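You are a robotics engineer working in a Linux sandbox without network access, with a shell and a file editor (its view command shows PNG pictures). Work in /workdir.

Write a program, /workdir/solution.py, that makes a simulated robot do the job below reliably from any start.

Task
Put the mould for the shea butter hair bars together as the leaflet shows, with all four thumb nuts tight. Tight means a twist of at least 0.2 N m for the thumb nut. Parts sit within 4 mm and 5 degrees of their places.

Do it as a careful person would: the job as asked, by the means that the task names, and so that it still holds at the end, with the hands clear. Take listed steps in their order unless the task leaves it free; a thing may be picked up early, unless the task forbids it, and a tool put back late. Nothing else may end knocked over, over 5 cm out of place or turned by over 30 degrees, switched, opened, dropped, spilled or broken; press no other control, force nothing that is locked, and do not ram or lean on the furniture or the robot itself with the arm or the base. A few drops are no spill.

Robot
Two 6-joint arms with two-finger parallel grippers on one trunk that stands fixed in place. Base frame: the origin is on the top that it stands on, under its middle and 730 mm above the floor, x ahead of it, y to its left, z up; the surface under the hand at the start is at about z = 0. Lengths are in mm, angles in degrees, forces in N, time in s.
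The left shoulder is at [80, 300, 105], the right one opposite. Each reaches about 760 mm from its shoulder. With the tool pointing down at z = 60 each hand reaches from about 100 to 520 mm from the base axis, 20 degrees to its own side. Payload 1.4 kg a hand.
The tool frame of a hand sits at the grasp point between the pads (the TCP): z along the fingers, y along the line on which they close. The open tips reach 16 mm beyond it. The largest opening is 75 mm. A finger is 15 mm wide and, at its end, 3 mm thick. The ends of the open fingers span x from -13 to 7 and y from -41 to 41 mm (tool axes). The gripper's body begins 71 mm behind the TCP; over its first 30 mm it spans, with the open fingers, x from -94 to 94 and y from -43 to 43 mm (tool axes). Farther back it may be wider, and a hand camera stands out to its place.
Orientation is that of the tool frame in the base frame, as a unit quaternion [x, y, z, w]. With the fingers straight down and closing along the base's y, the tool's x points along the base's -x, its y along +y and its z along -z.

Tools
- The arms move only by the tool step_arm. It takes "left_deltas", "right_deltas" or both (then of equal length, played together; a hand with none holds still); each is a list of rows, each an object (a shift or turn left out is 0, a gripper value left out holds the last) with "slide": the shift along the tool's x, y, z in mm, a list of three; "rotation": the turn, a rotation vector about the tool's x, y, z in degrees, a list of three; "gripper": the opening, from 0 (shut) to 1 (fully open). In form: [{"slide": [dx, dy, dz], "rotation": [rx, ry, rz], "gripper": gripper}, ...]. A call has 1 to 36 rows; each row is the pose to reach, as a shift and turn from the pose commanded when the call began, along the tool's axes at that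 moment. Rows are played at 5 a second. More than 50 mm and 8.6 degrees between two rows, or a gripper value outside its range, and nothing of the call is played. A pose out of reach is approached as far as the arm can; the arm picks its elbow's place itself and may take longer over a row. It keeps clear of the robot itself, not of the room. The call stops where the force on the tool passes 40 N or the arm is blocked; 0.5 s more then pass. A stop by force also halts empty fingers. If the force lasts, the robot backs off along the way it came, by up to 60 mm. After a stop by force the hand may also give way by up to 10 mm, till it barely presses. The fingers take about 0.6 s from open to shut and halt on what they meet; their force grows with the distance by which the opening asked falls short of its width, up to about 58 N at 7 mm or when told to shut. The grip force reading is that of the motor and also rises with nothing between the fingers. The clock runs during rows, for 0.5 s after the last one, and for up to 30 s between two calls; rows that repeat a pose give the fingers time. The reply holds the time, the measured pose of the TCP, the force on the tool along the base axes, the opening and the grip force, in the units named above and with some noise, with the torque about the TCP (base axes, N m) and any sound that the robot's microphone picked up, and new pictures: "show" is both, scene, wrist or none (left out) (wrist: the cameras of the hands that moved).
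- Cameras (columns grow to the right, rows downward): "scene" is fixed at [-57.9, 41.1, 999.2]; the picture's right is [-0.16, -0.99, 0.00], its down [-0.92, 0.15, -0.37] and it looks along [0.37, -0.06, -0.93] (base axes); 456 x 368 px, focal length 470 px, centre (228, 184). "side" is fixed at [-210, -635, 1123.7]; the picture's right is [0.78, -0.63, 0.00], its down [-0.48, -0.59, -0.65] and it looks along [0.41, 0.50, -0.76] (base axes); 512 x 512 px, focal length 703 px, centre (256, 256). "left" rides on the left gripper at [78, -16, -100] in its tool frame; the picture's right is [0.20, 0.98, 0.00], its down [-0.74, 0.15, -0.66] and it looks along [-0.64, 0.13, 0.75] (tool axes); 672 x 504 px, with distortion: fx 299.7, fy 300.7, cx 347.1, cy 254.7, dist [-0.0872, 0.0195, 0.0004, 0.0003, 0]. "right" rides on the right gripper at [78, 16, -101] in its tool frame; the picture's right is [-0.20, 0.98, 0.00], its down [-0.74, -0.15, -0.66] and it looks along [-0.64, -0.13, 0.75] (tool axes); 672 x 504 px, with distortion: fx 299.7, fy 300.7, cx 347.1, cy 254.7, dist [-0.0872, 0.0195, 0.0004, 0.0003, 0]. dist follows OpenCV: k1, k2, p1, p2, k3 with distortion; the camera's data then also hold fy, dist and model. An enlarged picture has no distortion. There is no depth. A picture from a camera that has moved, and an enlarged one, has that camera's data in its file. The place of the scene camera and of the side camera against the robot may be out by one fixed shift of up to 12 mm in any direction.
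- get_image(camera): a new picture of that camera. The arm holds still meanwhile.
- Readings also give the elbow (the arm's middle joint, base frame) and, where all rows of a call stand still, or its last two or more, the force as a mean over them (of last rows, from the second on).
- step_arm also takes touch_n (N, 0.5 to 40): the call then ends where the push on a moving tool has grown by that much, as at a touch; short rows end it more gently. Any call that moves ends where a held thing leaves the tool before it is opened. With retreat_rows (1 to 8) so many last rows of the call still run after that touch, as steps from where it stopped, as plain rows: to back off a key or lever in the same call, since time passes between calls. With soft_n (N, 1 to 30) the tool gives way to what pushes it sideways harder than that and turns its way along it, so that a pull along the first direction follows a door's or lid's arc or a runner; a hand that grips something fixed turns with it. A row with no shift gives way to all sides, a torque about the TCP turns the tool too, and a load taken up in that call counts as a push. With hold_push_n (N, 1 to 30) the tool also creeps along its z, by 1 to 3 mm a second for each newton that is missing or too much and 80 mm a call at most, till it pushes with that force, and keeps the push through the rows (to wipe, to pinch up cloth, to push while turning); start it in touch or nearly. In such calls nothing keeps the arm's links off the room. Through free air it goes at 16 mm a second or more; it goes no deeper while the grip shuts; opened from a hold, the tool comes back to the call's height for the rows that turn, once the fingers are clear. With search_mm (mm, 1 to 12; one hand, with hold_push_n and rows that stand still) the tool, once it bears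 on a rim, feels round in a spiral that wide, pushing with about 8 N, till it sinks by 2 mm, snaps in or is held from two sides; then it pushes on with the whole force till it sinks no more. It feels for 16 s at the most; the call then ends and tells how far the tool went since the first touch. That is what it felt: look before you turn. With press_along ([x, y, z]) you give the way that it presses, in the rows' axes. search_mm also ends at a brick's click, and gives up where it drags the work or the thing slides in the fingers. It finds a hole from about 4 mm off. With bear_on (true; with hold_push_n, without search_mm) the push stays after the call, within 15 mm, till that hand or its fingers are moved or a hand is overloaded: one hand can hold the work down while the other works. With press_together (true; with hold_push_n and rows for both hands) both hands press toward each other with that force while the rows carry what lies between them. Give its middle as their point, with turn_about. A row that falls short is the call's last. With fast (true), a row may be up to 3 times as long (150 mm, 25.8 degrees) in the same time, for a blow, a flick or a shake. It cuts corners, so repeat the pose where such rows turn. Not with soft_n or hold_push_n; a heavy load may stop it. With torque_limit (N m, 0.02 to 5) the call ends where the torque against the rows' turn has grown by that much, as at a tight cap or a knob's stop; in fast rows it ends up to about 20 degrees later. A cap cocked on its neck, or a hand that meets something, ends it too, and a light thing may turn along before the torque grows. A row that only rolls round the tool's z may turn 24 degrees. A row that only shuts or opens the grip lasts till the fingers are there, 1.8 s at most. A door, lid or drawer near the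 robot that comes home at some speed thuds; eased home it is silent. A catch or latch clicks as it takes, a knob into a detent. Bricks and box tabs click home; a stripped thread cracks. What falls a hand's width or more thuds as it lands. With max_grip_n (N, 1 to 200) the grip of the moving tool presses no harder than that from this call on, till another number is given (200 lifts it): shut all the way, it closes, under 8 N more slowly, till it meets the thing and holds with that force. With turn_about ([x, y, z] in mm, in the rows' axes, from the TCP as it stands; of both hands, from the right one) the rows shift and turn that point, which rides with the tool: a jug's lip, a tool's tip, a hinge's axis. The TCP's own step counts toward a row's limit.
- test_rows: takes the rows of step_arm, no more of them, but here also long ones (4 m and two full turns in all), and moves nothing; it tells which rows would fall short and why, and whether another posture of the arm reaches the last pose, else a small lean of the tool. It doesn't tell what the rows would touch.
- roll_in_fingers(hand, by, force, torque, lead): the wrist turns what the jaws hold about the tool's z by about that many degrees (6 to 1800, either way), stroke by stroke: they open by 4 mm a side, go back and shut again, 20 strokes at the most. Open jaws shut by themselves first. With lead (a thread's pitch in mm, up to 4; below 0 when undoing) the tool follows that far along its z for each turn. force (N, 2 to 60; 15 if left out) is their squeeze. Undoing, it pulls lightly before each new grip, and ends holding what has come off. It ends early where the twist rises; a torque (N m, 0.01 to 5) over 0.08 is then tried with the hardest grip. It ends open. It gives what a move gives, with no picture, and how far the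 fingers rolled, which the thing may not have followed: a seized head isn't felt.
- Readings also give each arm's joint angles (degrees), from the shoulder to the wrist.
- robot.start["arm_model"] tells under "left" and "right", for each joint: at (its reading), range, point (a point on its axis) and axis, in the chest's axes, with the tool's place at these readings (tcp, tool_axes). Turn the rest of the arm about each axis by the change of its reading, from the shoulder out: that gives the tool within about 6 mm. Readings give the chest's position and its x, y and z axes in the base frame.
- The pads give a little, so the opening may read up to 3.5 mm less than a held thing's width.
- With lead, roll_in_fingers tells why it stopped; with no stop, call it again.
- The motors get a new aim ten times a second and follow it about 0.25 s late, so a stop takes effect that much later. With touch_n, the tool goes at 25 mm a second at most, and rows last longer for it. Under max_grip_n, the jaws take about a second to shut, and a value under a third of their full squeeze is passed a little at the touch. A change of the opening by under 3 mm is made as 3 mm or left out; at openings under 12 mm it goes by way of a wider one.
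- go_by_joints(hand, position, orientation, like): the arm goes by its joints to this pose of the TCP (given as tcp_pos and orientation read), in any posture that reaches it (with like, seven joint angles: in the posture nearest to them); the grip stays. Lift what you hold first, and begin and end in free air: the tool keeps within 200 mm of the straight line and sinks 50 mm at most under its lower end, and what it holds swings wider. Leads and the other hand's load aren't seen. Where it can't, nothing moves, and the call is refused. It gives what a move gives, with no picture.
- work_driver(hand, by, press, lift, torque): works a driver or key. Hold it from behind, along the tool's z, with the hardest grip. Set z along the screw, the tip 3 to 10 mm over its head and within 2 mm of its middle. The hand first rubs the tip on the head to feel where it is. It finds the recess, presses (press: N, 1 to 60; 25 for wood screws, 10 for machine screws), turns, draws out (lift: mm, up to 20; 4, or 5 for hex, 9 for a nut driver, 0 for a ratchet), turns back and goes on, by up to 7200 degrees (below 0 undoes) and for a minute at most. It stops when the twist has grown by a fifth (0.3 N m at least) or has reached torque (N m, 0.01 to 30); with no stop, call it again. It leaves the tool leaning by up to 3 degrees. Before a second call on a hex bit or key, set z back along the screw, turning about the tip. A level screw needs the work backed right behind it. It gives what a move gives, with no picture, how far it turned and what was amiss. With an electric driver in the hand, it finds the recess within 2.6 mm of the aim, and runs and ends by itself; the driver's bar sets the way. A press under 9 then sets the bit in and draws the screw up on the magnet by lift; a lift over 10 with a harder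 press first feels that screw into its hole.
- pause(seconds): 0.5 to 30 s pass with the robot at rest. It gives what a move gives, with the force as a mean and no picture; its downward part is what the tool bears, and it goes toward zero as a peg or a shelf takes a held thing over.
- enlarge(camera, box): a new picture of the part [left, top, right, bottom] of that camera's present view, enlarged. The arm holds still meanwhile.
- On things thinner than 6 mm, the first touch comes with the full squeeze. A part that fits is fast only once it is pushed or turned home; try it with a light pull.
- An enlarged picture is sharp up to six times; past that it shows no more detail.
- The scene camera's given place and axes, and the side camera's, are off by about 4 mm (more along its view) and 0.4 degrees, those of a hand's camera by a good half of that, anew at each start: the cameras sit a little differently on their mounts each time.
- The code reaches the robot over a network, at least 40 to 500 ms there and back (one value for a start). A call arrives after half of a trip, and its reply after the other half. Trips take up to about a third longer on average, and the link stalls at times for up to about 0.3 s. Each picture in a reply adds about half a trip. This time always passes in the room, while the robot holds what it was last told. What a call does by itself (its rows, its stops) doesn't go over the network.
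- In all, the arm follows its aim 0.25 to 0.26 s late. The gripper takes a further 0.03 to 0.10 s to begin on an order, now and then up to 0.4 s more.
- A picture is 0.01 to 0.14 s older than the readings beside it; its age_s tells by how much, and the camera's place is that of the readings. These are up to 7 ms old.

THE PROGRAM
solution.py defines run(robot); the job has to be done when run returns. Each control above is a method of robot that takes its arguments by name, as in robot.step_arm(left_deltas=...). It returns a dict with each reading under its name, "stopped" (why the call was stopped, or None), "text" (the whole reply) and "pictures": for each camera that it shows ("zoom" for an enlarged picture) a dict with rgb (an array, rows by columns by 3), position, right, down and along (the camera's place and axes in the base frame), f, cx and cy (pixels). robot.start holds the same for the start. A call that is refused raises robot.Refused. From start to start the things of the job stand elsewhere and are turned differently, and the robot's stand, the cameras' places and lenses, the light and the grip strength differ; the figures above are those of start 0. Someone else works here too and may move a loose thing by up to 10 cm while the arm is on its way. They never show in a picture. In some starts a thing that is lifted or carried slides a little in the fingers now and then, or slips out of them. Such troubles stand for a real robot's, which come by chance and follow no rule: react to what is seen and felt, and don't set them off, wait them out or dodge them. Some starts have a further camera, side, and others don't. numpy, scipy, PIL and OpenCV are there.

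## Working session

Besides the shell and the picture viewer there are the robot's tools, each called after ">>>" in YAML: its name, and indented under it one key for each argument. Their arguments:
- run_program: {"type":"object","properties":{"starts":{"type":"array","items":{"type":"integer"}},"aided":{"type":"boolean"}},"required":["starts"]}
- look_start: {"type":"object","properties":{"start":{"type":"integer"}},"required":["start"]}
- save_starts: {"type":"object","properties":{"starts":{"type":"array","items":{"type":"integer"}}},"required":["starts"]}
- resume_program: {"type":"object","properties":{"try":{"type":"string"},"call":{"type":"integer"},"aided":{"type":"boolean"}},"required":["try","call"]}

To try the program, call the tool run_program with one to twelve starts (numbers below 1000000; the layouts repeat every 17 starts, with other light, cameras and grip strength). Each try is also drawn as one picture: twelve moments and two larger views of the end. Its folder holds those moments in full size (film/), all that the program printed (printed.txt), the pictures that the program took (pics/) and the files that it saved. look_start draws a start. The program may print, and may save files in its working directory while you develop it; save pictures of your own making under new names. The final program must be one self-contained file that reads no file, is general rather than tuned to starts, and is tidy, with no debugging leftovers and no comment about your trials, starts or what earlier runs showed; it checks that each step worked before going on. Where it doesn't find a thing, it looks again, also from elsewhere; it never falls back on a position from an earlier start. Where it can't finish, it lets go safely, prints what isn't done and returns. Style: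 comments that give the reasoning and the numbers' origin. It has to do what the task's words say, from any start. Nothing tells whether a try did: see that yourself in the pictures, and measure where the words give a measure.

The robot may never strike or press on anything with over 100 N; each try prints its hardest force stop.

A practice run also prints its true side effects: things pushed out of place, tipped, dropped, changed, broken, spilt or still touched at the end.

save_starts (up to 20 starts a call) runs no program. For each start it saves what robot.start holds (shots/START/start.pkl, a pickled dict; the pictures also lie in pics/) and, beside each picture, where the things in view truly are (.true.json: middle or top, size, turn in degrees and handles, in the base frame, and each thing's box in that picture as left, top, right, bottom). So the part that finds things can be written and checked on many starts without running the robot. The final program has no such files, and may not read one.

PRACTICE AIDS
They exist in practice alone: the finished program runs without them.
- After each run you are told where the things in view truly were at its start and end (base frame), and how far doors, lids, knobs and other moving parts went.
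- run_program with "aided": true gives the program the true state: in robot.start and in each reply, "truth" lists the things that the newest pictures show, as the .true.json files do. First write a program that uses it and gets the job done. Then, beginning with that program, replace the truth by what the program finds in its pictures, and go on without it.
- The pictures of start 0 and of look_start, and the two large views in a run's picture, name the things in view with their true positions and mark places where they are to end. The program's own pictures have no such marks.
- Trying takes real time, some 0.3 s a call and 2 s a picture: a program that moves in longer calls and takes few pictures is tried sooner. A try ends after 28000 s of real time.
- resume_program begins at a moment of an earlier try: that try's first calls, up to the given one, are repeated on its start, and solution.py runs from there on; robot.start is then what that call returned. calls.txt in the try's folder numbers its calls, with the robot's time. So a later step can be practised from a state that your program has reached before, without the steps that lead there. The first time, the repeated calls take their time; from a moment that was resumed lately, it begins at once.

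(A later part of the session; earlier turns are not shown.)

```bash
cd /workdir; cat src/a_geom.py src/b_shapes.py src/c_sight.py
```

```text
import itertools
import math
import numpy as np
import cv2
from scipy.linalg import block_diag
from scipy.spatial import ConvexHull
from scipy.spatial.transform import Rotation

# ----------------------------------------------------------------------------------------------
# Poses are 4 x 4 matrices; lengths are in mm and angles in degrees unless a name says radians.
# ----------------------------------------------------------------------------------------------
UP = np.array([0.0, 0.0, 1.0])


class Trouble(Exception):
    """A step did not work; the message says what was seen or felt."""


class Hopeless(Exception):
    """Trying again would not help."""


class Stopped(Trouble):
    """The robot ended a move before its last row."""


def unit(v):
    v = np.asarray(v, float)
    return v / np.linalg.norm(v)


def wrap(angle, period=360.0):
    return (angle + period / 2) % period - period / 2


def rodrigues(rotvec_rad):
    return cv2.Rodrigues(np.asarray(rotvec_rad, float).reshape(3, 1))[0]


def pose(position=(0, 0, 0), turn=(0, 0, 0)):
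    """The pose with this position and this rotation vector."""
    T = np.eye(4)
    T[:3, :3] = rodrigues(np.radians(turn))
    T[:3, 3] = position
    return T


def flat_pose(x, y, z, yaw):
    return pose((x, y, z), (0, 0, yaw))


inverse = np.linalg.inv


def apply(T, points):
    """The points moved by one pose, or by each of a stack of poses."""
    shift = T[:3, 3] if T.ndim == 2 else T[..., None, :3, 3]
    return np.asarray(points, float) @ np.swapaxes(T[..., :3, :3], -1, -2) + shift


def turn_of(T):
    """The rotation vector of a pose or of a rotation matrix."""
    return Rotation.from_matrix(T[..., :3, :3]).as_rotvec(degrees=True)


def yaw_of(T):
    return math.degrees(math.atan2(T[1, 0], T[0, 0]))


def tilt_of(T):
    return math.degrees(math.acos(min(1.0, max(-1.0, T[2, 2]))))


def shifted(T, by):
    out = T.copy()
    out[..., :3, 3] += by
    return out


def blend(A, B, share):
    """The pose that lies this share of the way from A to B."""
    out = A @ pose(turn=share * turn_of(inverse(A) @ B))
    out[:3, 3] = (1 - share) * A[:3, 3] + share * B[:3, 3]
    return out


def gap(A, B):
    """Distance and angle between two poses."""
    return np.linalg.norm(A[:3, 3] - B[:3, 3]), np.linalg.norm(turn_of(inverse(A) @ B))


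def ramp(value, off, on):
    """0 at off and beyond, 1 at on and beyond."""
    return np.clip((value - off) / (on - off), 0, 1)


def cross(a, b):
    """np.cross without its overhead."""
    return np.stack([a[..., 1] * b[..., 2] - a[..., 2] * b[..., 1],
                     a[..., 2] * b[..., 0] - a[..., 0] * b[..., 2],
                     a[..., 0] * b[..., 1] - a[..., 1] * b[..., 0]], -1)


def skew(v):
    return np.array([[0, -v[2], v[1]], [v[2], 0, -v[0]], [-v[1], v[0], 0]])


def jacobian(chain, point):
    """How a point that rides with the tool shifts (mm) and turns (degrees) per degree of each joint."""
    _, points, axes = chain
    return np.vstack([math.radians(1) * cross(axes, point - points).T, axes.T])


class Kinematics:
    """One arm as robot.start["arm_model"] describes it: a turning base, three joints that bend in its
    upright plane, one that swings the hand sideways and one that rolls it. Takes stacks of postures too."""
    REAL = [0, 1, 3, 4, 5, 6]                     # the third reading belongs to no joint
    SQUARE = np.array([0, 0, 90, 0, 90, 0.0])     # the upper arm upright, the hand level and straight ahead

    def __init__(self, model, chest):
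        self.zero = np.array(model["at"])[self.REAL]
        self.low, self.high = np.array(model["range"])[self.REAL].T
        self.points = np.array(model["point"])[self.REAL] + chest
        self.axes = np.array([unit(model["axis"][i]) for i in self.REAL])
        self.skews = np.array([skew(a) for a in self.axes])
        self.tool = pose(np.array(model["tcp"]) + chest, turn_of(np.array(model["tool_axes"]).T))
        self.base = self.points[0, :2]
        tool, points, axes = self.chain(self.SQUARE)
        self.signs = np.round(axes[range(6), [2, 1, 1, 1, 2, 0]])
        wrist = np.array([points[4, 0], self.base[1], points[5, 2]])    # where the last two axes cross
        self.wrist, self.level = apply(inverse(tool), wrist), tool[:3, :3]
        in_plane = [complex(p[0] - self.base[0], p[2]) for p in (*points[1:4], wrist)]
        self.shoulder, (self.upper, self.fore, self.palm) = in_plane[0], np.diff(in_plane)

    def chain(self, q):
        """The tool's pose, a point on each joint's axis, and those axes."""
        a = np.radians(q - self.zero)[..., None, None]
        turns = np.eye(3) + np.sin(a) * self.skews + (1 - np.cos(a)) * (self.skews @ self.skews)
        links = np.zeros(turns.shape[:-2] + (4, 4))
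        links[..., :3, :3], links[..., 3, 3] = turns, 1
        links[..., :3, 3] = self.points - (turns @ self.points[..., None])[..., 0]
        for i in range(1, 6):
            links[..., i, :, :] = links[..., i - 1, :, :] @ links[..., i, :, :]
        turns = links[..., :3, :3]
        return (links[..., 5, :, :] @ self.tool, (turns @ self.points[..., None])[..., 0] + links[..., :3, 3],
                (turns @ self.axes[..., None])[..., 0])

    def forward(self, q):
        return self.chain(q)[0]

    def solve(self, T):
        """The elbow-up posture for a tool pose, whatever the joints' ranges; NaN where it is out of reach."""
        wrist = T[..., :3, :3] @ self.wrist + T[..., :3, 3]
        out = wrist[..., 0] - self.base[0] + 1j * (wrist[..., 1] - self.base[1])
        R = T[..., :3, :3] @ self.level.T
        flat = (R[..., 0, :] + 1j * R[..., 1, :]) * np.exp(-1j * np.angle(out))[..., None]
        # With the base's turn taken out, R is a pitch about y, a swing about z and a roll about x.
        pitch = np.arctan2(-R[..., 2, 0], flat.real[..., 0])
        swing = np.arcsin(np.clip(flat.imag[..., 0], -1, 1))
        roll = np.arctan2(-flat.imag[..., 2], flat.imag[..., 1])
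        span = abs(out) + 1j * wrist[..., 2] - self.palm * np.exp(-1j * pitch) - self.shoulder
        a, b = abs(self.upper), abs(self.fore)
        cosine = (abs(span) ** 2 - a * a - b * b) / (2 * a * b)
        bend = np.arccos(np.where(abs(cosine) <= 1, cosine, np.nan))
        shoulder = np.angle(self.upper / span) - np.arctan2(b * np.sin(bend), a + b * np.cos(bend))
        elbow = bend - np.angle(self.upper / self.fore)
        turns = np.stack([np.angle(out), shoulder, elbow, pitch - shoulder - elbow, swing, roll], -1)
        return self.SQUARE + self.signs * np.degrees(turns)


# ----------------------------------------------------------------------------------------------
# The shapes of the things. Each has its origin in the middle of its underside, x along its length.
# The sizes are measured on close pictures of the parts.
# ----------------------------------------------------------------------------------------------
PLATE, FEET = (233.8, 141.5, 14.1), 2.5    # the plate's height includes its feet
STUD_X, STUD_Y, STUD_TOP, STUD_RADIUS = 97.45, 55.25, 80.9, 2.7
THREAD_FOOT = 69.5                # the studs are bright and threaded from here up
HOLE_RADIUS = 3.55
WALL, END, LONG, CROSS = (222.0, 19.85, 45.0), (96.0, 8.0, 45.0), (166.0, 3.05, 44.0), (96.0, 3.05, 60.0)
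CELL, END_X = 40.85, 84.3         # from the middle of the mould to the outer cross dividers and to the end walls
BAR, NUT, BLOCK = (134.0, 27.8, 14.0), (26.2, 26.2, 15.2), (212.0, 184.2, 15.8)
HUB = 5.5                         # a nut's knurled disc stands this high on its narrower hub
LEAFLET, LEAFLET_SLOPE = (420.0, 297.0, 3.0), 62.0    # an A3 board on an easel
# The block has a slot every 36 mm, whose floor is 5 mm above the table.
RACK = [(kind, flat_pose(36 * i - 90, 0, 5, -90)) for i, kind in enumerate(["cross"] * 3 + ["end"] * 2 + ["long"])]
NAMES = {"base": "base", "wall": "long wall", "end": "end wall", "long": "long divider", "cross": "cross divider",
         "bar": "clamp bar", "nut": "thumb nut", "block": "slotted block"}


def box_planes(low, high):
    """A box as the planes [normal, offset] that bound it: inside, normal . p <= offset."""
    return np.c_[np.vstack([np.eye(3), -np.eye(3)]), np.r_[high, -np.array(low, float)]]


def post_planes(x, y, radius, foot, top):
    a = np.radians(np.arange(0, 360, 36.0))
    sides = np.c_[np.cos(a), np.sin(a), 0 * a, radius + x * np.cos(a) + y * np.sin(a)]
    return np.vstack([sides, [0, 0, 1, top], [0, 0, -1, -foot]])


def hull_planes(corners):
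    return np.unique(np.round(ConvexHull(corners).equations, 6), axis=0) * [1, 1, 1, -1]


def stacked(solids):
    """Convex solids in one array; those with fewer planes repeat their first."""
    most = max(len(s) for s in solids)
    return np.array([np.vstack([s] + [s[:1]] * (most - len(s))) for s in solids])


def rectangle(length, width):
    return [(-length / 2, -width / 2), (length / 2, -width / 2), (length / 2, width / 2), (-length / 2, width / 2)]


def prism_edges(outline, axis, low, high):
    """Edges as start, end and the normals of the two faces that meet there. The outline runs
    anticlockwise, in (x, y) for the axis z and in (x, z) for the axis y."""
    u, v, w = np.eye(3)[[0, 1, 2] if axis == "z" else [0, 2, 1]]
    corners = [a * u + b * v for a, b in outline]
    sides = list(zip(corners, corners[1:] + corners[:1]))
    ways = [unit(b - a) for a, b in sides]
    normals = [(d @ v) * u - (d @ u) * v for d in ways]
    edges = []
    for i, (a, b) in enumerate(sides):
        edges += [(a + low * w, b + low * w, normals[i], -w), (a + high * w, b + high * w, normals[i], w)]
        if ways[i - 1] @ normals[i] > 0.5:    # a hollow corner shows no edge
            edges.append((a + low * w, a + high * w, normals[i - 1], normals[i]))
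    return edges


class Shape:
    """What a camera can see of a thing, what the thing hides, and the room that it takes."""

    def __init__(self, colour, size):
        self.colour, self.size = colour, np.array(size)
        self.middle = self.size * UP / 2
        self.edges = []
        self.rims = []       # level circles: x, y, z, radius, and 1 for a post's top, 0 for its foot, -1 for a hole
        self.posts = []      # upright cylinders: x, y, radius, foot, top
        self.spots = []      # points on the faces, with their normals
        self.notches = []    # the middles of the grooves' mouths
        self.solids = []
        self.room = [(self.middle, self.size / 2)]    # boxes as middle and half size

    def box(self, low, high):
        """Adds a solid box with spots on its faces."""
        self.solids.append(box_planes(low, high))
        spacing = max(8.0, self.size[1] / 10)
        grid = [np.linspace(a, b, 2 * max(1, int((b - a) / spacing)) + 1)[1::2] for a, b in zip(low, high)]
        for axis in range(3):
            for side, at in ((-1, low[axis]), (1, high[axis])):
                face = [[at] if i == axis else grid[i] for i in range(3)]
                self.spots += [(p, side * np.eye(3)[axis]) for p in itertools.product(*face)]

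    def finish(self):
        self.edges = np.array(self.edges, float).reshape(-1, 4, 3)
        self.spots = np.array(self.spots, float).reshape(-1, 2, 3)
        self.solids = stacked(self.solids)
        self.bounds = box_planes(np.min([m - h for m, h in self.room], 0), np.max([m + h for m, h in self.room], 0))
        return self


def slab(colour, size, hole_x=None, feet=0.0):
    shape = Shape(colour, size)
    shape.edges = prism_edges(rectangle(*size[:2]), "z", feet, size[2])
    shape.box(shape.middle - shape.size / 2 + feet * UP, shape.middle + shape.size / 2)
    shape.rims = [(x, 0, size[2], HOLE_RADIUS, -1) for x in (-hole_x, hole_x)] if hole_x else []
    return shape


def grooved_wall(colour, size, grooves, hole_x=None):
    """A wall with upright grooves (middle, width) in its face at -y; they are 4.6 deep and flare by 1.3 at the top."""
    length, thick, high = size
    front, floor = -thick / 2, 4.6 - thick / 2

    def outline(flare):
        corners = rectangle(length, thick)
        notches = [(x + side * (width / 2 + flare), y) for x, width in grooves
                   for side, y in ((-1, front), (-1, floor), (1, floor), (1, front))]
        return prism_edges(corners[:1] + notches + corners[1:], "z", 0, high)

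    shape = Shape(colour, size)
    shape.edges = [wide if wide[3][2] > 0 else narrow for narrow, wide in zip(outline(0), outline(1.3))]
    shape.box((-length / 2, floor, 0), (length / 2, thick / 2, high))
    ends = [-length / 2] + [x + side * width / 2 for x, width in grooves for side in (-1, 1)] + [length / 2]
    for a, b in zip(ends[::2], ends[1::2]):
        shape.box((a, front, 0), (b, floor, high))
    shape.rims = [(x, 0, high, HOLE_RADIUS, -1) for x in (-hole_x, hole_x)] if hole_x else []
    shape.notches = [(x, front + 2, high) for x, _ in grooves]
    return shape


def sheet(colour, size, right_half, boxes):
    """An upright sheet from the right half of its outline in (x, z), filled by boxes (x0, x1, z0, z1)."""
    shape, half = Shape(colour, size), size[1] / 2
    shape.edges = prism_edges(right_half + [(-x, z) for x, z in right_half[::-1]], "y", -half, half)
    for x0, x1, z0, z1 in boxes:
        shape.box((x0, -half, z0), (x1, half, z1))
    return shape


def base_shape():
    shape = slab("grey", PLATE, feet=FEET)
    for x, y in itertools.product((-STUD_X, STUD_X), (-STUD_Y, STUD_Y)):
        shape.posts.append((x, y, STUD_RADIUS, PLATE[2], STUD_TOP - 1))
        shape.rims += [(x, y, STUD_TOP - 1.4, STUD_RADIUS, 1)]    # below the tip's chamfer
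        shape.rims += [(x, y, z, STUD_RADIUS, 0) for z in (THREAD_FOOT, PLATE[2] + 0.05)]
        shape.solids.append(post_planes(x, y, STUD_RADIUS, PLATE[2], STUD_TOP))
        shape.room.append((np.array([x, y, STUD_TOP / 2]), np.array([STUD_RADIUS, STUD_RADIUS, STUD_TOP / 2])))
    return shape


def long_shape():
    """Three slots, 4 wide and chamfered by 2, reach from the top down to a height of 21."""
    end, _, high = LONG
    slot = [(4, high), (2, high - 2), (2, 21), (-2, 21), (-2, high - 2), (-4, high)]
    ribs = [(-end / 2, -CELL - 2), (2 - CELL, -2), (2, CELL - 2), (CELL + 2, end / 2)]
    return sheet("grey", LONG, [(end / 2, 0), (end / 2, high)] + [(CELL + x, z) for x, z in slot] + slot[:3],
                 [(-end / 2, end / 2, 0, 21)] + [(a, b, 21, high) for a, b in ribs])


def cross_shape():
    """One slot reaches from below up to 22.5; a tab, 32 wide, stands on the shoulders, which are 44 high."""
    end, top = CROSS[0] / 2, CROSS[2]
    shape = sheet("gold", CROSS, [(2, 22.5), (2, 2), (4, 0), (end, 0), (end, 44), (16, 44), (16, top - 4), (12, top)],
                  [(-end, -2, 0, 22.5), (2, end, 0, 22.5), (-end, end, 22.5, 44), (-16, 16, 44, top - 2)])
    shape.room = [(22 * UP, np.array([end, 1.5, 22])), (top / 2 * UP, np.array([16, 1.5, top / 2]))]
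    return shape


def nut_shape():
    shape, radius, high = Shape("gold", NUT), NUT[0] / 2, NUT[2]
    shape.posts, shape.solids = [(0, 0, radius, HUB, high)], [post_planes(0, 0, radius - 0.3, HUB, high)]
    shape.rims = [(0, 0, high, radius, 1), (0, 0, HUB, radius, 0), (0, 0, high, 3.0, -1)]
    for a in np.radians(np.arange(0, 360, 20)):
        out = np.array([math.cos(a), math.sin(a), 0])
        shape.spots += [(r * out + high * UP, UP) for r in (6.5, 10.5)] + [(radius * out + (high + HUB) / 2 * UP, out)]
    return shape


def hand_shape(mirror):
    """The outline of the open hand as its own camera sees it, in the tool's frame: the back and the front of each
    finger, the rail, and a carriage on it. The right hand is the mirror image of the left."""
    lines = [[(7.2, -37.2, 16), (-9.1, -37.1, 13.7), (-46.1, -38.5, -39.8)],
             [(7.3, -39.7, 16), (7.7, -44.5, -12.3), (8.5, -58.7, -47.9)],
             [(7.2, 37.4, 15.8), (-6.4, 37.6, 15.6), (-46.3, 37.5, -39.7)],
             [(7.5, 39.6, 16), (7.8, 44.2, -12), (8.2, 58.7, -47.8)],
             [(2.2, -32, -70.3), (2, 2, -70.2)], [(9.2, 10, -64), (8.9, 17, -63.8)]]
    shape = Shape("grey", (1, 1, 1))
    shape.edges = np.array([(a, b, (1, 0, 0), (-1, 0, 0)) for line in lines for a, b in zip(line, line[1:])]) * (1, mirror, 1)
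    shape.solids = [box_planes((0, 0, 0), (0, 0, 0))]
    return shape


SHAPES = {kind: shape.finish() for kind, shape in {
    "base": base_shape(),
    "wall": grooved_wall("wood", WALL, [(-END_X, 9.2), (-CELL, 4), (0, 4), (CELL, 4), (END_X, 9.2)], STUD_X),
    "end": grooved_wall("brown", END, [(0, 4)]),
    "long": long_shape(),
    "cross": cross_shape(),
    "bar": slab("teal", BAR, STUD_Y),
    "nut": nut_shape(),
    "block": slab("warm", BLOCK),
    "leaflet": slab("bright", LEAFLET),
    "left": hand_shape(1),
    "right": hand_shape(-1)}.items()}


# ----------------------------------------------------------------------------------------------
# Seeing: the shapes' edges are laid over a picture and pulled onto the edges found there.
# ----------------------------------------------------------------------------------------------
def blocked(eye, points, solids):
    """Which points lie behind one of these convex solids, as seen from eye (all in one frame)."""
    normals, offsets = solids[..., :3].reshape(-1, 3), solids[..., 3].ravel()
    room = (offsets - normals @ eye).astype(np.float32)
    rate = ((points - eye) @ normals.T).astype(np.float32)
    rate[np.abs(rate) < 1e-6] = 1e-6
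    at = room / rate
    dims = (len(points),) + solids.shape[:2]
    enter = np.where(rate < 0, at, 0).reshape(dims).max(2)
    leave = np.where(rate > 0, at, 1).reshape(dims).min(2)
    return (enter < np.minimum(leave, 1)).any(1)


# Brightness, red against green and yellow against blue: some edges show in the hue alone.
OPPONENT = np.array([[0.33, 0.34, 0.33], [0.9, -0.9, 0.0], [0.35, 0.35, -0.7]], np.float32).T
DIRECTIONS = 8
CONTRAST = 0.028    # an edge counts half where the picture changes by this share of its brightness per pixel


def direction_bin(across):
    return np.round(np.arctan2(across[..., 1], across[..., 0]) * DIRECTIONS / math.pi).astype(int) % DIRECTIONS


class View:
    """One picture with its lens. camera is the frame that it was taken from."""

    def __init__(self, picture, camera):
        self.camera = camera
        self.rgb = picture["rgb"]
        self.height, self.width = self.rgb.shape[:2]
        self.focal = np.array([picture["f"], picture.get("fy", picture["f"])])
        self.centre = np.array([picture["cx"], picture["cy"]]) - 0.5    # the first pixel's middle is at 0.5
        self.dist = np.array(picture.get("dist", np.zeros(5)), float)
        self.smooth = cv2.GaussianBlur(self.rgb.astype(np.float32), (0, 0), 0.7)
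        self.kept = {}
        self.ordinal = picture.get("ordinal")  # DBG

    def project(self, points):
        """Pixels of points given in the camera's frame."""
        xy = points[..., :2] / np.maximum(points[..., 2:], 1.0)
        if self.dist.any():
            k1, k2, p1, p2, k3 = self.dist
            x, y = xy[..., 0], xy[..., 1]
            r2 = x * x + y * y
            scale = 1 + r2 * (k1 + r2 * (k2 + r2 * k3))
            xy = np.stack([x * scale + 2 * p1 * x * y + p2 * (r2 + 2 * x * x),
                           y * scale + p1 * (r2 + 2 * y * y) + 2 * p2 * x * y], -1)
        return xy * self.focal + self.centre

    def lens(self, points):
        """How the pixel (2) moves with each point (3) of the camera's frame."""
        at = self.project(points)
        return np.stack([(self.project(points + 0.01 * e) - at) / 0.01 for e in np.eye(3)], -1)

    def shows(self, points, margin=4):
        u = self.project(points)
        inside = (u > margin).all(-1) & (u < [self.width - 1 - margin, self.height - 1 - margin]).all(-1)
        return inside & (points[..., 2] > 20)

    @staticmethod
    def read(image, pixels):
        """The image at these pixels (rows x columns x 2)."""
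        return cv2.remap(image, pixels.astype(np.float32), None, cv2.INTER_LINEAR, borderMode=cv2.BORDER_REPLICATE)

    def likeness(self, colour):
        """How well each pixel has this colour, from 0 to 1. The limits lie midway between the colours that
        the parts and the table have in these cameras; ratios to green change little with the light."""
        if "hue" not in self.kept:
            logs = np.log(self.smooth + 4)
            self.kept["hue"] = logs[..., 0] - logs[..., 1], logs[..., 2] - logs[..., 1], logs[..., 1].copy()
        if colour not in self.kept:
            red, blue, light = self.kept["hue"]
            orange = red + 0.35 * blue    # 0 for yellow, brass and the table, 0.16 for wood, 0.27 for the end walls
            self.kept[colour] = {
                "teal": lambda: ramp(red, -0.03, -0.2) * ramp(blue, 0.3, 0.15),
                "wood": lambda: ramp(red, 0.15, 0.24) * ramp(orange, 0.05, 0.11) * ramp(blue, -0.05, -0.15),
                "brown": lambda: ramp(red, 0.18, 0.28) * ramp(orange, 0.13, 0.2) * ramp(light, 4.8, 4.4),
                "gold": lambda: ramp(blue, -0.36, -0.55) * ramp(orange, 0.16, 0.08),
                "warm": lambda: ramp(red, 0.15, 0.24) * ramp(blue, -0.05, -0.15),
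                "grey": lambda: ramp(red, -0.2, -0.08) * ramp(red, 0.3, 0.2) * ramp(blue, -0.55, -0.38),
                "bright": lambda: self.likeness("grey") * ramp(light - np.median(light), 0.1, 0.3),
            }[colour]().astype(np.float32)
        return self.kept[colour]

    def maps(self, colours, reach):
        """Shrunken maps that answer to an edge of each direction within reach pixels, and then one for each
        colour, with the factor that they are shrunk by."""
        if "edges" not in self.kept:
            image = self.smooth @ OPPONENT
            gx, gy = cv2.Sobel(image, -1, 1, 0, scale=1 / 8), cv2.Sobel(image, -1, 0, 1, scale=1 / 8)
            xx, xy, yy = [cv2.transform(a, np.ones((1, 3))) for a in (gx * gx, gx * gy, gy * gy)]
            square = (xx + yy) / (image[..., 0] + 40) ** 2
            strength = (255 * square / (square + CONTRAST ** 2)).astype(np.uint8)
            below = (np.arctan2(2 * xy, xx - yy) * (DIRECTIONS / math.tau) + DIRECTIONS).astype(np.uint8) % DIRECTIONS
            self.kept["edges"] = [strength * ((below == b) | (below == (b - 1) % DIRECTIONS)) for b in range(DIRECTIONS)]
        shrink = max(1, int(reach / 1.5))
        window = np.ones((2 * int(0.7 * reach) + 1,) * 2, np.uint8)
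        layers = [cv2.dilate(edges, window)[::shrink, ::shrink] / np.float32(255) for edges in self.kept["edges"]]
        layers += [self.likeness(colour)[::shrink, ::shrink] for colour in colours]
        layers = np.array([cv2.GaussianBlur(layer, (0, 0), 0.6 * reach / shrink) for layer in layers])
        layers[:DIRECTIONS] -= 0.7 * layers[:DIRECTIONS].mean(0)    # print and clutter have edges of all directions
        layers[:, [0, -1], :] = layers[:, :, [0, -1]] = 0
        return layers, shrink


def look_up(maps, layer, pixels):
    layers, shrink = maps
    at = np.clip(pixels / shrink + 0.5, 0, np.float32(layers.shape[:0:-1]) - 1).astype(np.int32)
    return layers[layer, at[..., 1], at[..., 0]]


def outline_points(shape, eye, focal):
    """Points, some 6 px apart, on those edges of a shape that face the eye (in the shape's frame): place,
    way, outward normal, whether the edge is part of the outline, and a number for each edge."""
    out = []
    if len(shape.edges):
        a, b, n1, n2 = shape.edges.transpose(1, 0, 2)
        sight = eye - (a + b) / 2
        far = np.linalg.norm(sight, axis=1)
        facing = np.c_[(sight * n1).sum(1), (sight * n2).sum(1)] / far[:, None]
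        pixels = focal * np.linalg.norm(cross(b - a, sight), axis=1) / far ** 2
        # A face seen almost edge-on has its two edges too close together to tell apart.
        keep = (facing.max(1) > 0.07) & ((facing.min(1) > 0.07) | (facing.min(1) < 0)) & (pixels > 4)
        counts = np.where(keep, np.clip(pixels / 6, 1, 60), 0).astype(int)
        which = np.repeat(np.arange(len(a)), counts)
        share = (np.arange(len(which)) - np.repeat(np.cumsum(counts) - counts, counts) + 0.5) / counts[which]
        way = (b - a)[which]
        out.append((a[which] + share[:, None] * way, way / np.linalg.norm(way, axis=1)[:, None],
                    (n1 + n2)[which], facing.min(1)[which] < 0, which))
    number = len(shape.edges)
    for x, y, z, radius, kind in shape.rims:
        sight = eye - (x, y, z)
        around = 2 * math.pi * radius * focal / np.linalg.norm(sight)
        a = np.linspace(0, 2 * math.pi, int(np.clip(around / 3.5, 8, 48)), endpoint=False)
        outward = np.c_[np.cos(a), np.sin(a), 0 * a]
        side_seen, foot = outward @ sight > radius, kind == 0
        keep = side_seen if foot else np.full(len(a), sight[2] > 0)
        keep = keep & (around > 12)
        out.append((((x, y, z) + radius * outward)[keep], np.c_[-np.sin(a), np.cos(a), 0 * a][keep],
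                    (outward if foot else kind * outward + UP)[keep], ((kind < 0) | foot | ~side_seen)[keep],
                    (number + np.arange(len(a)) * 4 // len(a))[keep]))
        number += 4
    for x, y, radius, foot, top in shape.posts:
        sight = eye - (x, y, (foot + top) / 2)
        level = max(np.linalg.norm(sight[:2]), 1e-6)
        count = int(min(40, focal * (top - foot) * level / (sight @ sight) / 6))
        for side in (-1, 1):
            if count and level > 2 * radius:
                a = math.atan2(sight[1], sight[0]) + side * math.acos(radius / level)
                outward = np.array([math.cos(a), math.sin(a), 0])
                heights = foot + (top - foot) * (np.arange(count) + 0.5) / count
                out.append(((x, y, 0) + radius * outward + heights[:, None] * UP, np.tile(UP, (count, 1)),
                            np.tile(outward, (count, 1)), np.ones(count, bool), np.full(count, number)))
            number += 1
    return [np.concatenate(part) for part in zip(*out)]
```

```bash
cd /workdir; cat src/d_world.py
```

```text
# ----------------------------------------------------------------------------------------------
# What is known: every pose with its uncertainty, in one Kalman filter that each picture improves.
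# A spread is the standard deviation along and about a frame's own x, y and z.
# ----------------------------------------------------------------------------------------------
def own_motion(T):
    """What a mm along and a degree about each axis of a frame at T do: shift at the base's origin, turn in radians."""
    turn = math.radians(1) * T[:3, :3]
    return np.block([[T[:3, :3], skew(T[:3, 3]) @ turn], [np.zeros((3, 3)), turn]])


class Frame:
    """A pose relative to a parent frame (None: the base frame), with six slots in the filter."""

    def __init__(self, world, parent, local, spread):
        self.world, self.parent, self.local = world, parent, local
        self.slots = world.enrol(self, spread)

    def pose(self):
        return self.local if self.parent is None else self.parent.pose() @ self.local

    def motion(self):
        """How the frame moves per unit of each slot."""
        G = np.zeros((6, len(self.world.doubt))) if self.parent is None else self.parent.motion()
        G[:, self.slots] += own_motion(self.pose())
        return G

    def state(self):
        return self.parent, self.local

    def correct(self, state, by):
        self.parent, self.local = state[0], state[1] @ pose(by[:3], by[3:]) if by.any() else state[1]

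    def put(self, parent, local, spread):
        """Starts afresh from this pose."""
        self.parent, self.local = parent, local
        self.world.doubt[self.slots, :] = self.world.doubt[:, self.slots] = 0
        self.loosen(spread)

    def loosen(self, spread):
        self.world.doubt[self.slots, self.slots] += np.diag(np.square(spread))


class Thing(Frame):
    def __init__(self, world, kind):
        super().__init__(world, None, np.eye(4), np.zeros(6))
        self.kind, self.shape = kind, SHAPES[kind]
        self.known = False
        self.count, self.match, self.fill = 0, 0.0, 0.0    # in the last picture: edge points, edges and colour found
        world.things.append(self)

    def middle(self):
        return apply(self.pose(), self.shape.middle)

    def family(self):
        """The thing and all that rides on it."""
        return [self] + [t for t in self.world.present() if t.parent is self]

    def lie(self, T, spread, spread_yaw):
        """Starts afresh at rest on the table, where it can only shift and turn in the table's plane."""
        self.put(None, T, np.zeros(6))
        self.shove(spread, spread_yaw)
        self.loosen([0.1, 0.1, 0.1, 0.03, 0.03, 0.03])
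        self.known = True

    def shove(self, spread, spread_yaw):
        """Allows for its having been pushed about on the table."""
        R = self.pose()[:3, :3]
        self.world.doubt[self.slots, self.slots] += block_diag(spread ** 2 * R[:2].T @ R[:2],
                                                               spread_yaw ** 2 * np.outer(R[2], R[2]))

    def turn_round(self):
        """Takes the thing to be turned by half a turn about its own z."""
        signs = np.array([-1, -1, 1, -1, -1, 1])
        self.local = self.local @ flat_pose(0, 0, 0, 180)
        self.world.doubt[self.slots, :] *= signs[:, None]
        self.world.doubt[:, self.slots] *= signs

    def in_view(self):
        return self.count >= 12

    def agrees(self):
        """Where a thing truly is, most of its edges and its colour show; beside it, few do. Bright metal may
        mirror another colour, so nearly all of many edges will do too."""
        return self.in_view() and (self.match > 0.42 and self.fill > 0.45 or self.match > 0.8 and self.count > 30)


def most_agree(things):
    """What rides on a thing may hide most of it, so the greater part of all their edges decides."""
    return 2 * sum(t.count for t in things if t.agrees()) > sum(t.count for t in things if t.in_view())


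class World:
    def __init__(self):
        self.doubt = np.zeros((0, 0))    # the covariance of all slots
        self.members, self.things, self.arms = [], [], []
        self.random = np.random.default_rng(0)

    def enrol(self, member, spread):
        first = len(self.doubt)
        self.doubt = block_diag(self.doubt, np.diag(np.square(spread)))
        self.members.append(member)
        return slice(first, len(self.doubt))

    def present(self):
        return [t for t in self.things if t.known]

    def save(self):
        return [m.state() for m in self.members], self.doubt.copy()

    def restore(self, saved, by=None):
        """Goes back to a saved state, corrected by so much in each slot."""
        self.doubt = saved[1].copy()
        by = np.zeros(len(self.doubt)) if by is None else by
        for member, state in zip(self.members, saved[0]):
            member.correct(state, by[member.slots])

    def hidden(self, view, points):
        """Which points (base frame) some thing or arm hides from this view."""
        eye = view.camera.pose()[:3, 3]
        out = np.zeros(len(points), bool)
        for thing in self.present():
            back = inverse(thing.pose())
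            near, there = apply(back, eye), apply(back, points)
            maybe = np.flatnonzero(~out & blocked(near, there, thing.shape.bounds[None]))
            if len(maybe):
                out[maybe] = blocked(near, there[maybe], thing.shape.solids)
        for arm in self.arms:
            out[~out] = arm.hides(view.camera, points[~out])
        return out


class Marks:
    """The edge points and the coloured spots of some things that a view should show. Spots have edge -1."""

    def __init__(self, world, view, things):
        self.view, self.things = view, things
        camera, rows = view.camera.pose(), []
        for i, thing in enumerate(things):
            T = thing.pose()
            eye = apply(inverse(T), camera[:3, 3])
            place, way, normal, outline, edge = outline_points(thing.shape, eye, view.focal[0])
            spots, faces = thing.shape.spots.transpose(1, 0, 2)
            facing = np.flatnonzero(((eye - spots) * faces).sum(1) > 0.2 * np.linalg.norm(eye - spots, axis=1))
            facing = facing[::len(facing) // 70 + 1]
            place, normal = np.vstack([place, spots[facing]]), np.vstack([normal, faces[facing]])
            way, outline = np.vstack([way, faces[facing]]), np.r_[outline, np.zeros(len(facing), bool)]
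            keep = view.shows(apply(inverse(camera) @ T, place))
            parts = (np.full(len(place), i), place, way @ T[:3, :3].T, outline,
                     np.r_[edge + 1000 * i, np.full(len(facing), -1)], apply(T, place + 0.25 * normal))
            rows.append([part[keep] for part in parts])
        *parts, lifted = [np.concatenate(part) for part in zip(*rows)]
        keep = ~world.hidden(view, lifted)
        self.owner, self.place, way, self.outline, self.edge = [part[keep] for part in parts]
        self.on_edge = self.edge >= 0
        self.update()
        self.lens = view.lens(self.seen) @ camera[:3, :3].T
        along = np.einsum("nij,nj->ni", self.lens, way)
        self.across = np.c_[-along[:, 1], along[:, 0]] / np.maximum(np.linalg.norm(along, axis=1), 1e-9)[:, None]
        _, group, sizes = np.unique(self.edge, return_inverse=True, return_counts=True)
        self.fellows = sizes[group]    # how many points share each point's edge

    def update(self):
        poses = np.array([t.pose() for t in self.things])[self.owner]
        self.where = np.einsum("nij,nj->ni", poses[:, :3, :3], self.place) + poses[:, :3, 3]
        self.seen = apply(inverse(self.view.camera.pose()), self.where)
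        self.pixels = self.view.project(self.seen)

    def slopes(self):
        """How each point moves in the picture (2) per unit of each slot."""
        rows = np.concatenate([self.lens, cross(self.where[:, None], self.lens)], 2)
        own = self.view.camera.motion()
        out = np.zeros(rows.shape[:2] + own.shape[1:])
        for i in np.unique(self.owner):
            out[self.owner == i] = rows[self.owner == i] @ (self.things[i].motion() - own)
        return out

    def worth(self):
        """An edge point's say in a score. Long edges still match when a thing is off along them, so count less."""
        return self.on_edge * np.where(self.outline, 1, 0.5) / np.sqrt(np.maximum(self.fellows / 3, 1))

    def find_edges(self, reach):
        """Across each point, the three strongest edges within reach pixels: offsets and strengths (0 to 1)."""
        view, step = self.view, 0.5
        t = np.arange(-reach - 1.5, reach + 1.6, step)
        line = self.pixels[:, None] + t[:, None] * self.across[:, None]
        side = np.c_[-self.across[:, 1], self.across[:, 0]][:, None]
        profile = sum(view.read(view.smooth, line + s * side) for s in (-1.3, 0, 1.3)) @ OPPONENT / 3
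        slope = np.linalg.norm(profile[:, 2:] - profile[:, :-2], axis=2) / (2 * step)
        a, b, c = slope[:, :-2], slope[:, 1:-1], slope[:, 2:]
        offset = t[2:-2] + step * np.clip((c - a) / np.maximum(2 * (2 * b - a - c), 1e-6), -0.5, 0.5)
        contrast = b / (profile[:, 2:-2, 0] + 40)
        strength = ((b > a) & (b >= c) & self.on_edge[:, None]) * contrast ** 2 / (contrast ** 2 + CONTRAST ** 2)
        best = np.argsort(-strength * contrast, axis=1)[:, :3]
        return np.take_along_axis(offset, best, 1), np.take_along_axis(strength, best, 1)


def search(world, view, things):
    """Tries thousands of the errors that the filter still allows, from coarse to fine, and returns the one
    that lays the things' edges and colours best on the picture."""
    marks = Marks(world, view, things)
    if marks.on_edge.sum() < 8:
        return np.zeros(len(world.doubt))
    colours = sorted({t.shape.colour for t in things})
    worth = marks.worth() / marks.worth().sum() + 0.3 * ~marks.on_edge / max(1, (~marks.on_edge).sum())
    some = np.flatnonzero(world.random.random(len(worth)) < 300 * worth)
    worth = np.maximum(worth[some], 1 / 300).astype(np.float32)
    layer = np.where(marks.on_edge, direction_bin(marks.across),
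                     DIRECTIONS + np.array([colours.index(t.shape.colour) for t in things])[marks.owner])[some]
    slopes = marks.slopes()[some].reshape(2 * len(some), -1)
    # The few combinations of errors that move the points most, each scaled to one standard deviation.
    used = np.flatnonzero(np.abs(slopes).max(0) > 1e-9)
    sizes, ways = np.linalg.eigh(world.doubt[np.ix_(used, used)])
    sizes, ways = sizes[sizes > 1e-9], ways[:, sizes > 1e-9]
    root = world.doubt[:, used] @ ways / np.sqrt(sizes)
    effects = slopes @ root
    squares, modes = np.linalg.eigh(effects.T @ effects / len(some))
    moves = np.sqrt(squares[::-1][:np.clip((squares > 0.6 ** 2).sum(), 1, 9)])
    basis = root @ modes[:, ::-1][:, :len(moves)]
    shifts, origin = (slopes @ basis).T.astype(np.float32), marks.pixels[some].astype(np.float32)
    tries, reach = 1.2 * world.random.normal(size=(2000 if moves[0] > 4 else 700, len(moves))), max(1.5, moves[0] / 4)
    while True:
        maps = view.maps(colours, reach)
        for _ in range(2):
            pixels = origin + (tries.astype(np.float32) @ shifts).reshape(len(tries), -1, 2)
            best = tries[np.argsort(0.002 * (tries ** 2).sum(1) - look_up(maps, layer, pixels) @ worth)[:50]]
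            jitter = world.random.normal(size=(600, len(moves))) * np.minimum(0.6, 0.6 * reach / moves)
            tries = np.vstack([best, np.repeat(best, 12, 0) + jitter])
        if reach <= 1.5:
            return basis @ best[0]
        reach = max(1.5, reach / 1.8)


def fit(world, view, things, by):
    """From the correction by on, pulls the things' edges onto the picture's and updates the filter."""
    saved = world.save()
    doubt = saved[1]
    world.restore(saved, by)
    for reach in (5.0, 3.0, 2.0):
        marks = Marks(world, view, things)
        if marks.on_edge.sum() < 8:
            world.restore(saved)
            return
        offsets, strengths = marks.find_edges(reach)
        origin = marks.pixels
        # The points of one edge share its faults (0.2 px, 0.1 mm), so a long edge counts as no more than two.
        shared = 0.2 ** 2 + (0.1 * view.focal[0] / marks.seen[:, 2]) ** 2
        variance = (0.4 ** 2 + marks.fellows / 2 * shared) * np.where(marks.outline, 1, 2)
        J = np.einsum("ni,nij->nj", marks.across, marks.slopes())
        used = np.flatnonzero(np.abs(J).max(0) > 1e-9)
        J, block = J[:, used], doubt[np.ix_(used, used)]
        for width in reach * np.array([0.5, 0.35, 0.25]):
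            misses = offsets - ((marks.pixels - origin) * marks.across).sum(1)[:, None]
            shares = strengths * np.exp(-0.5 * (misses / width) ** 2)
            shares /= shares.sum(1)[:, None] + 0.15    # the rest goes to "no edge here"
            weight = shares.sum(1) / (variance + 0.3 * width ** 2)
            miss = (shares * misses).sum(1) / np.maximum(shares.sum(1), 1e-9)
            H = J.T @ (weight[:, None] * J)
            gain = np.linalg.solve(np.eye(len(used)) + block @ H, doubt[used]).T
            by = gain @ (J.T @ (weight * miss) + H @ by[used])
            world.restore(saved, by)
            marks.update()
    after = doubt - gain @ H @ doubt[used]
    world.doubt = (after + after.T) / 2


def judge(world, view, things):
    """Notes for each thing how much of it is in view, and how much of its edges and colour the picture has."""
    marks = Marks(world, view, things)
    found, worth = np.zeros(len(marks.owner)), marks.worth()
    if len(found):
        offsets, strengths = marks.find_edges(2.0)
        slack = 1.0 + 0.3 * view.focal[0] / marks.seen[:, 2:]    # 1 px and 0.3 mm
        found = (ramp(strengths, 0.15, 0.5) * (np.abs(offsets) < slack)).max(1)
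    for i, thing in enumerate(things):
        edges, spots = (marks.owner == i) & marks.on_edge, (marks.owner == i) & ~marks.on_edge
        thing.count = int(edges.sum())
        thing.match = found[edges] @ worth[edges] / max(worth[edges].sum(), 1e-9)
        thing.fill = 1.0
        if spots.sum() > 3:
            thing.fill = float(view.read(view.likeness(thing.shape.colour), marks.pixels[None, spots]).mean())
    marks.found = found  # DBG
    view.marks = marks  # DBG


def measure(world, view, things):
    """Improves the filter with those of the things that the picture shows where they are thought to be."""
    judge(world, view, things)
    view.all = things  # DBG
    things = [t for t in things if t.count]
    saved = world.save()
    for _ in range(3):
        if not things:
            return
        fit(world, view, things, search(world, view, things))
        judge(world, view, things)
        good = [t for t in things if t.agrees()]
        if len(good) == sum(t.in_view() for t in things) and good:
            return
        world.restore(saved)
        things = good
    for thing in things:
        thing.count = 0
```

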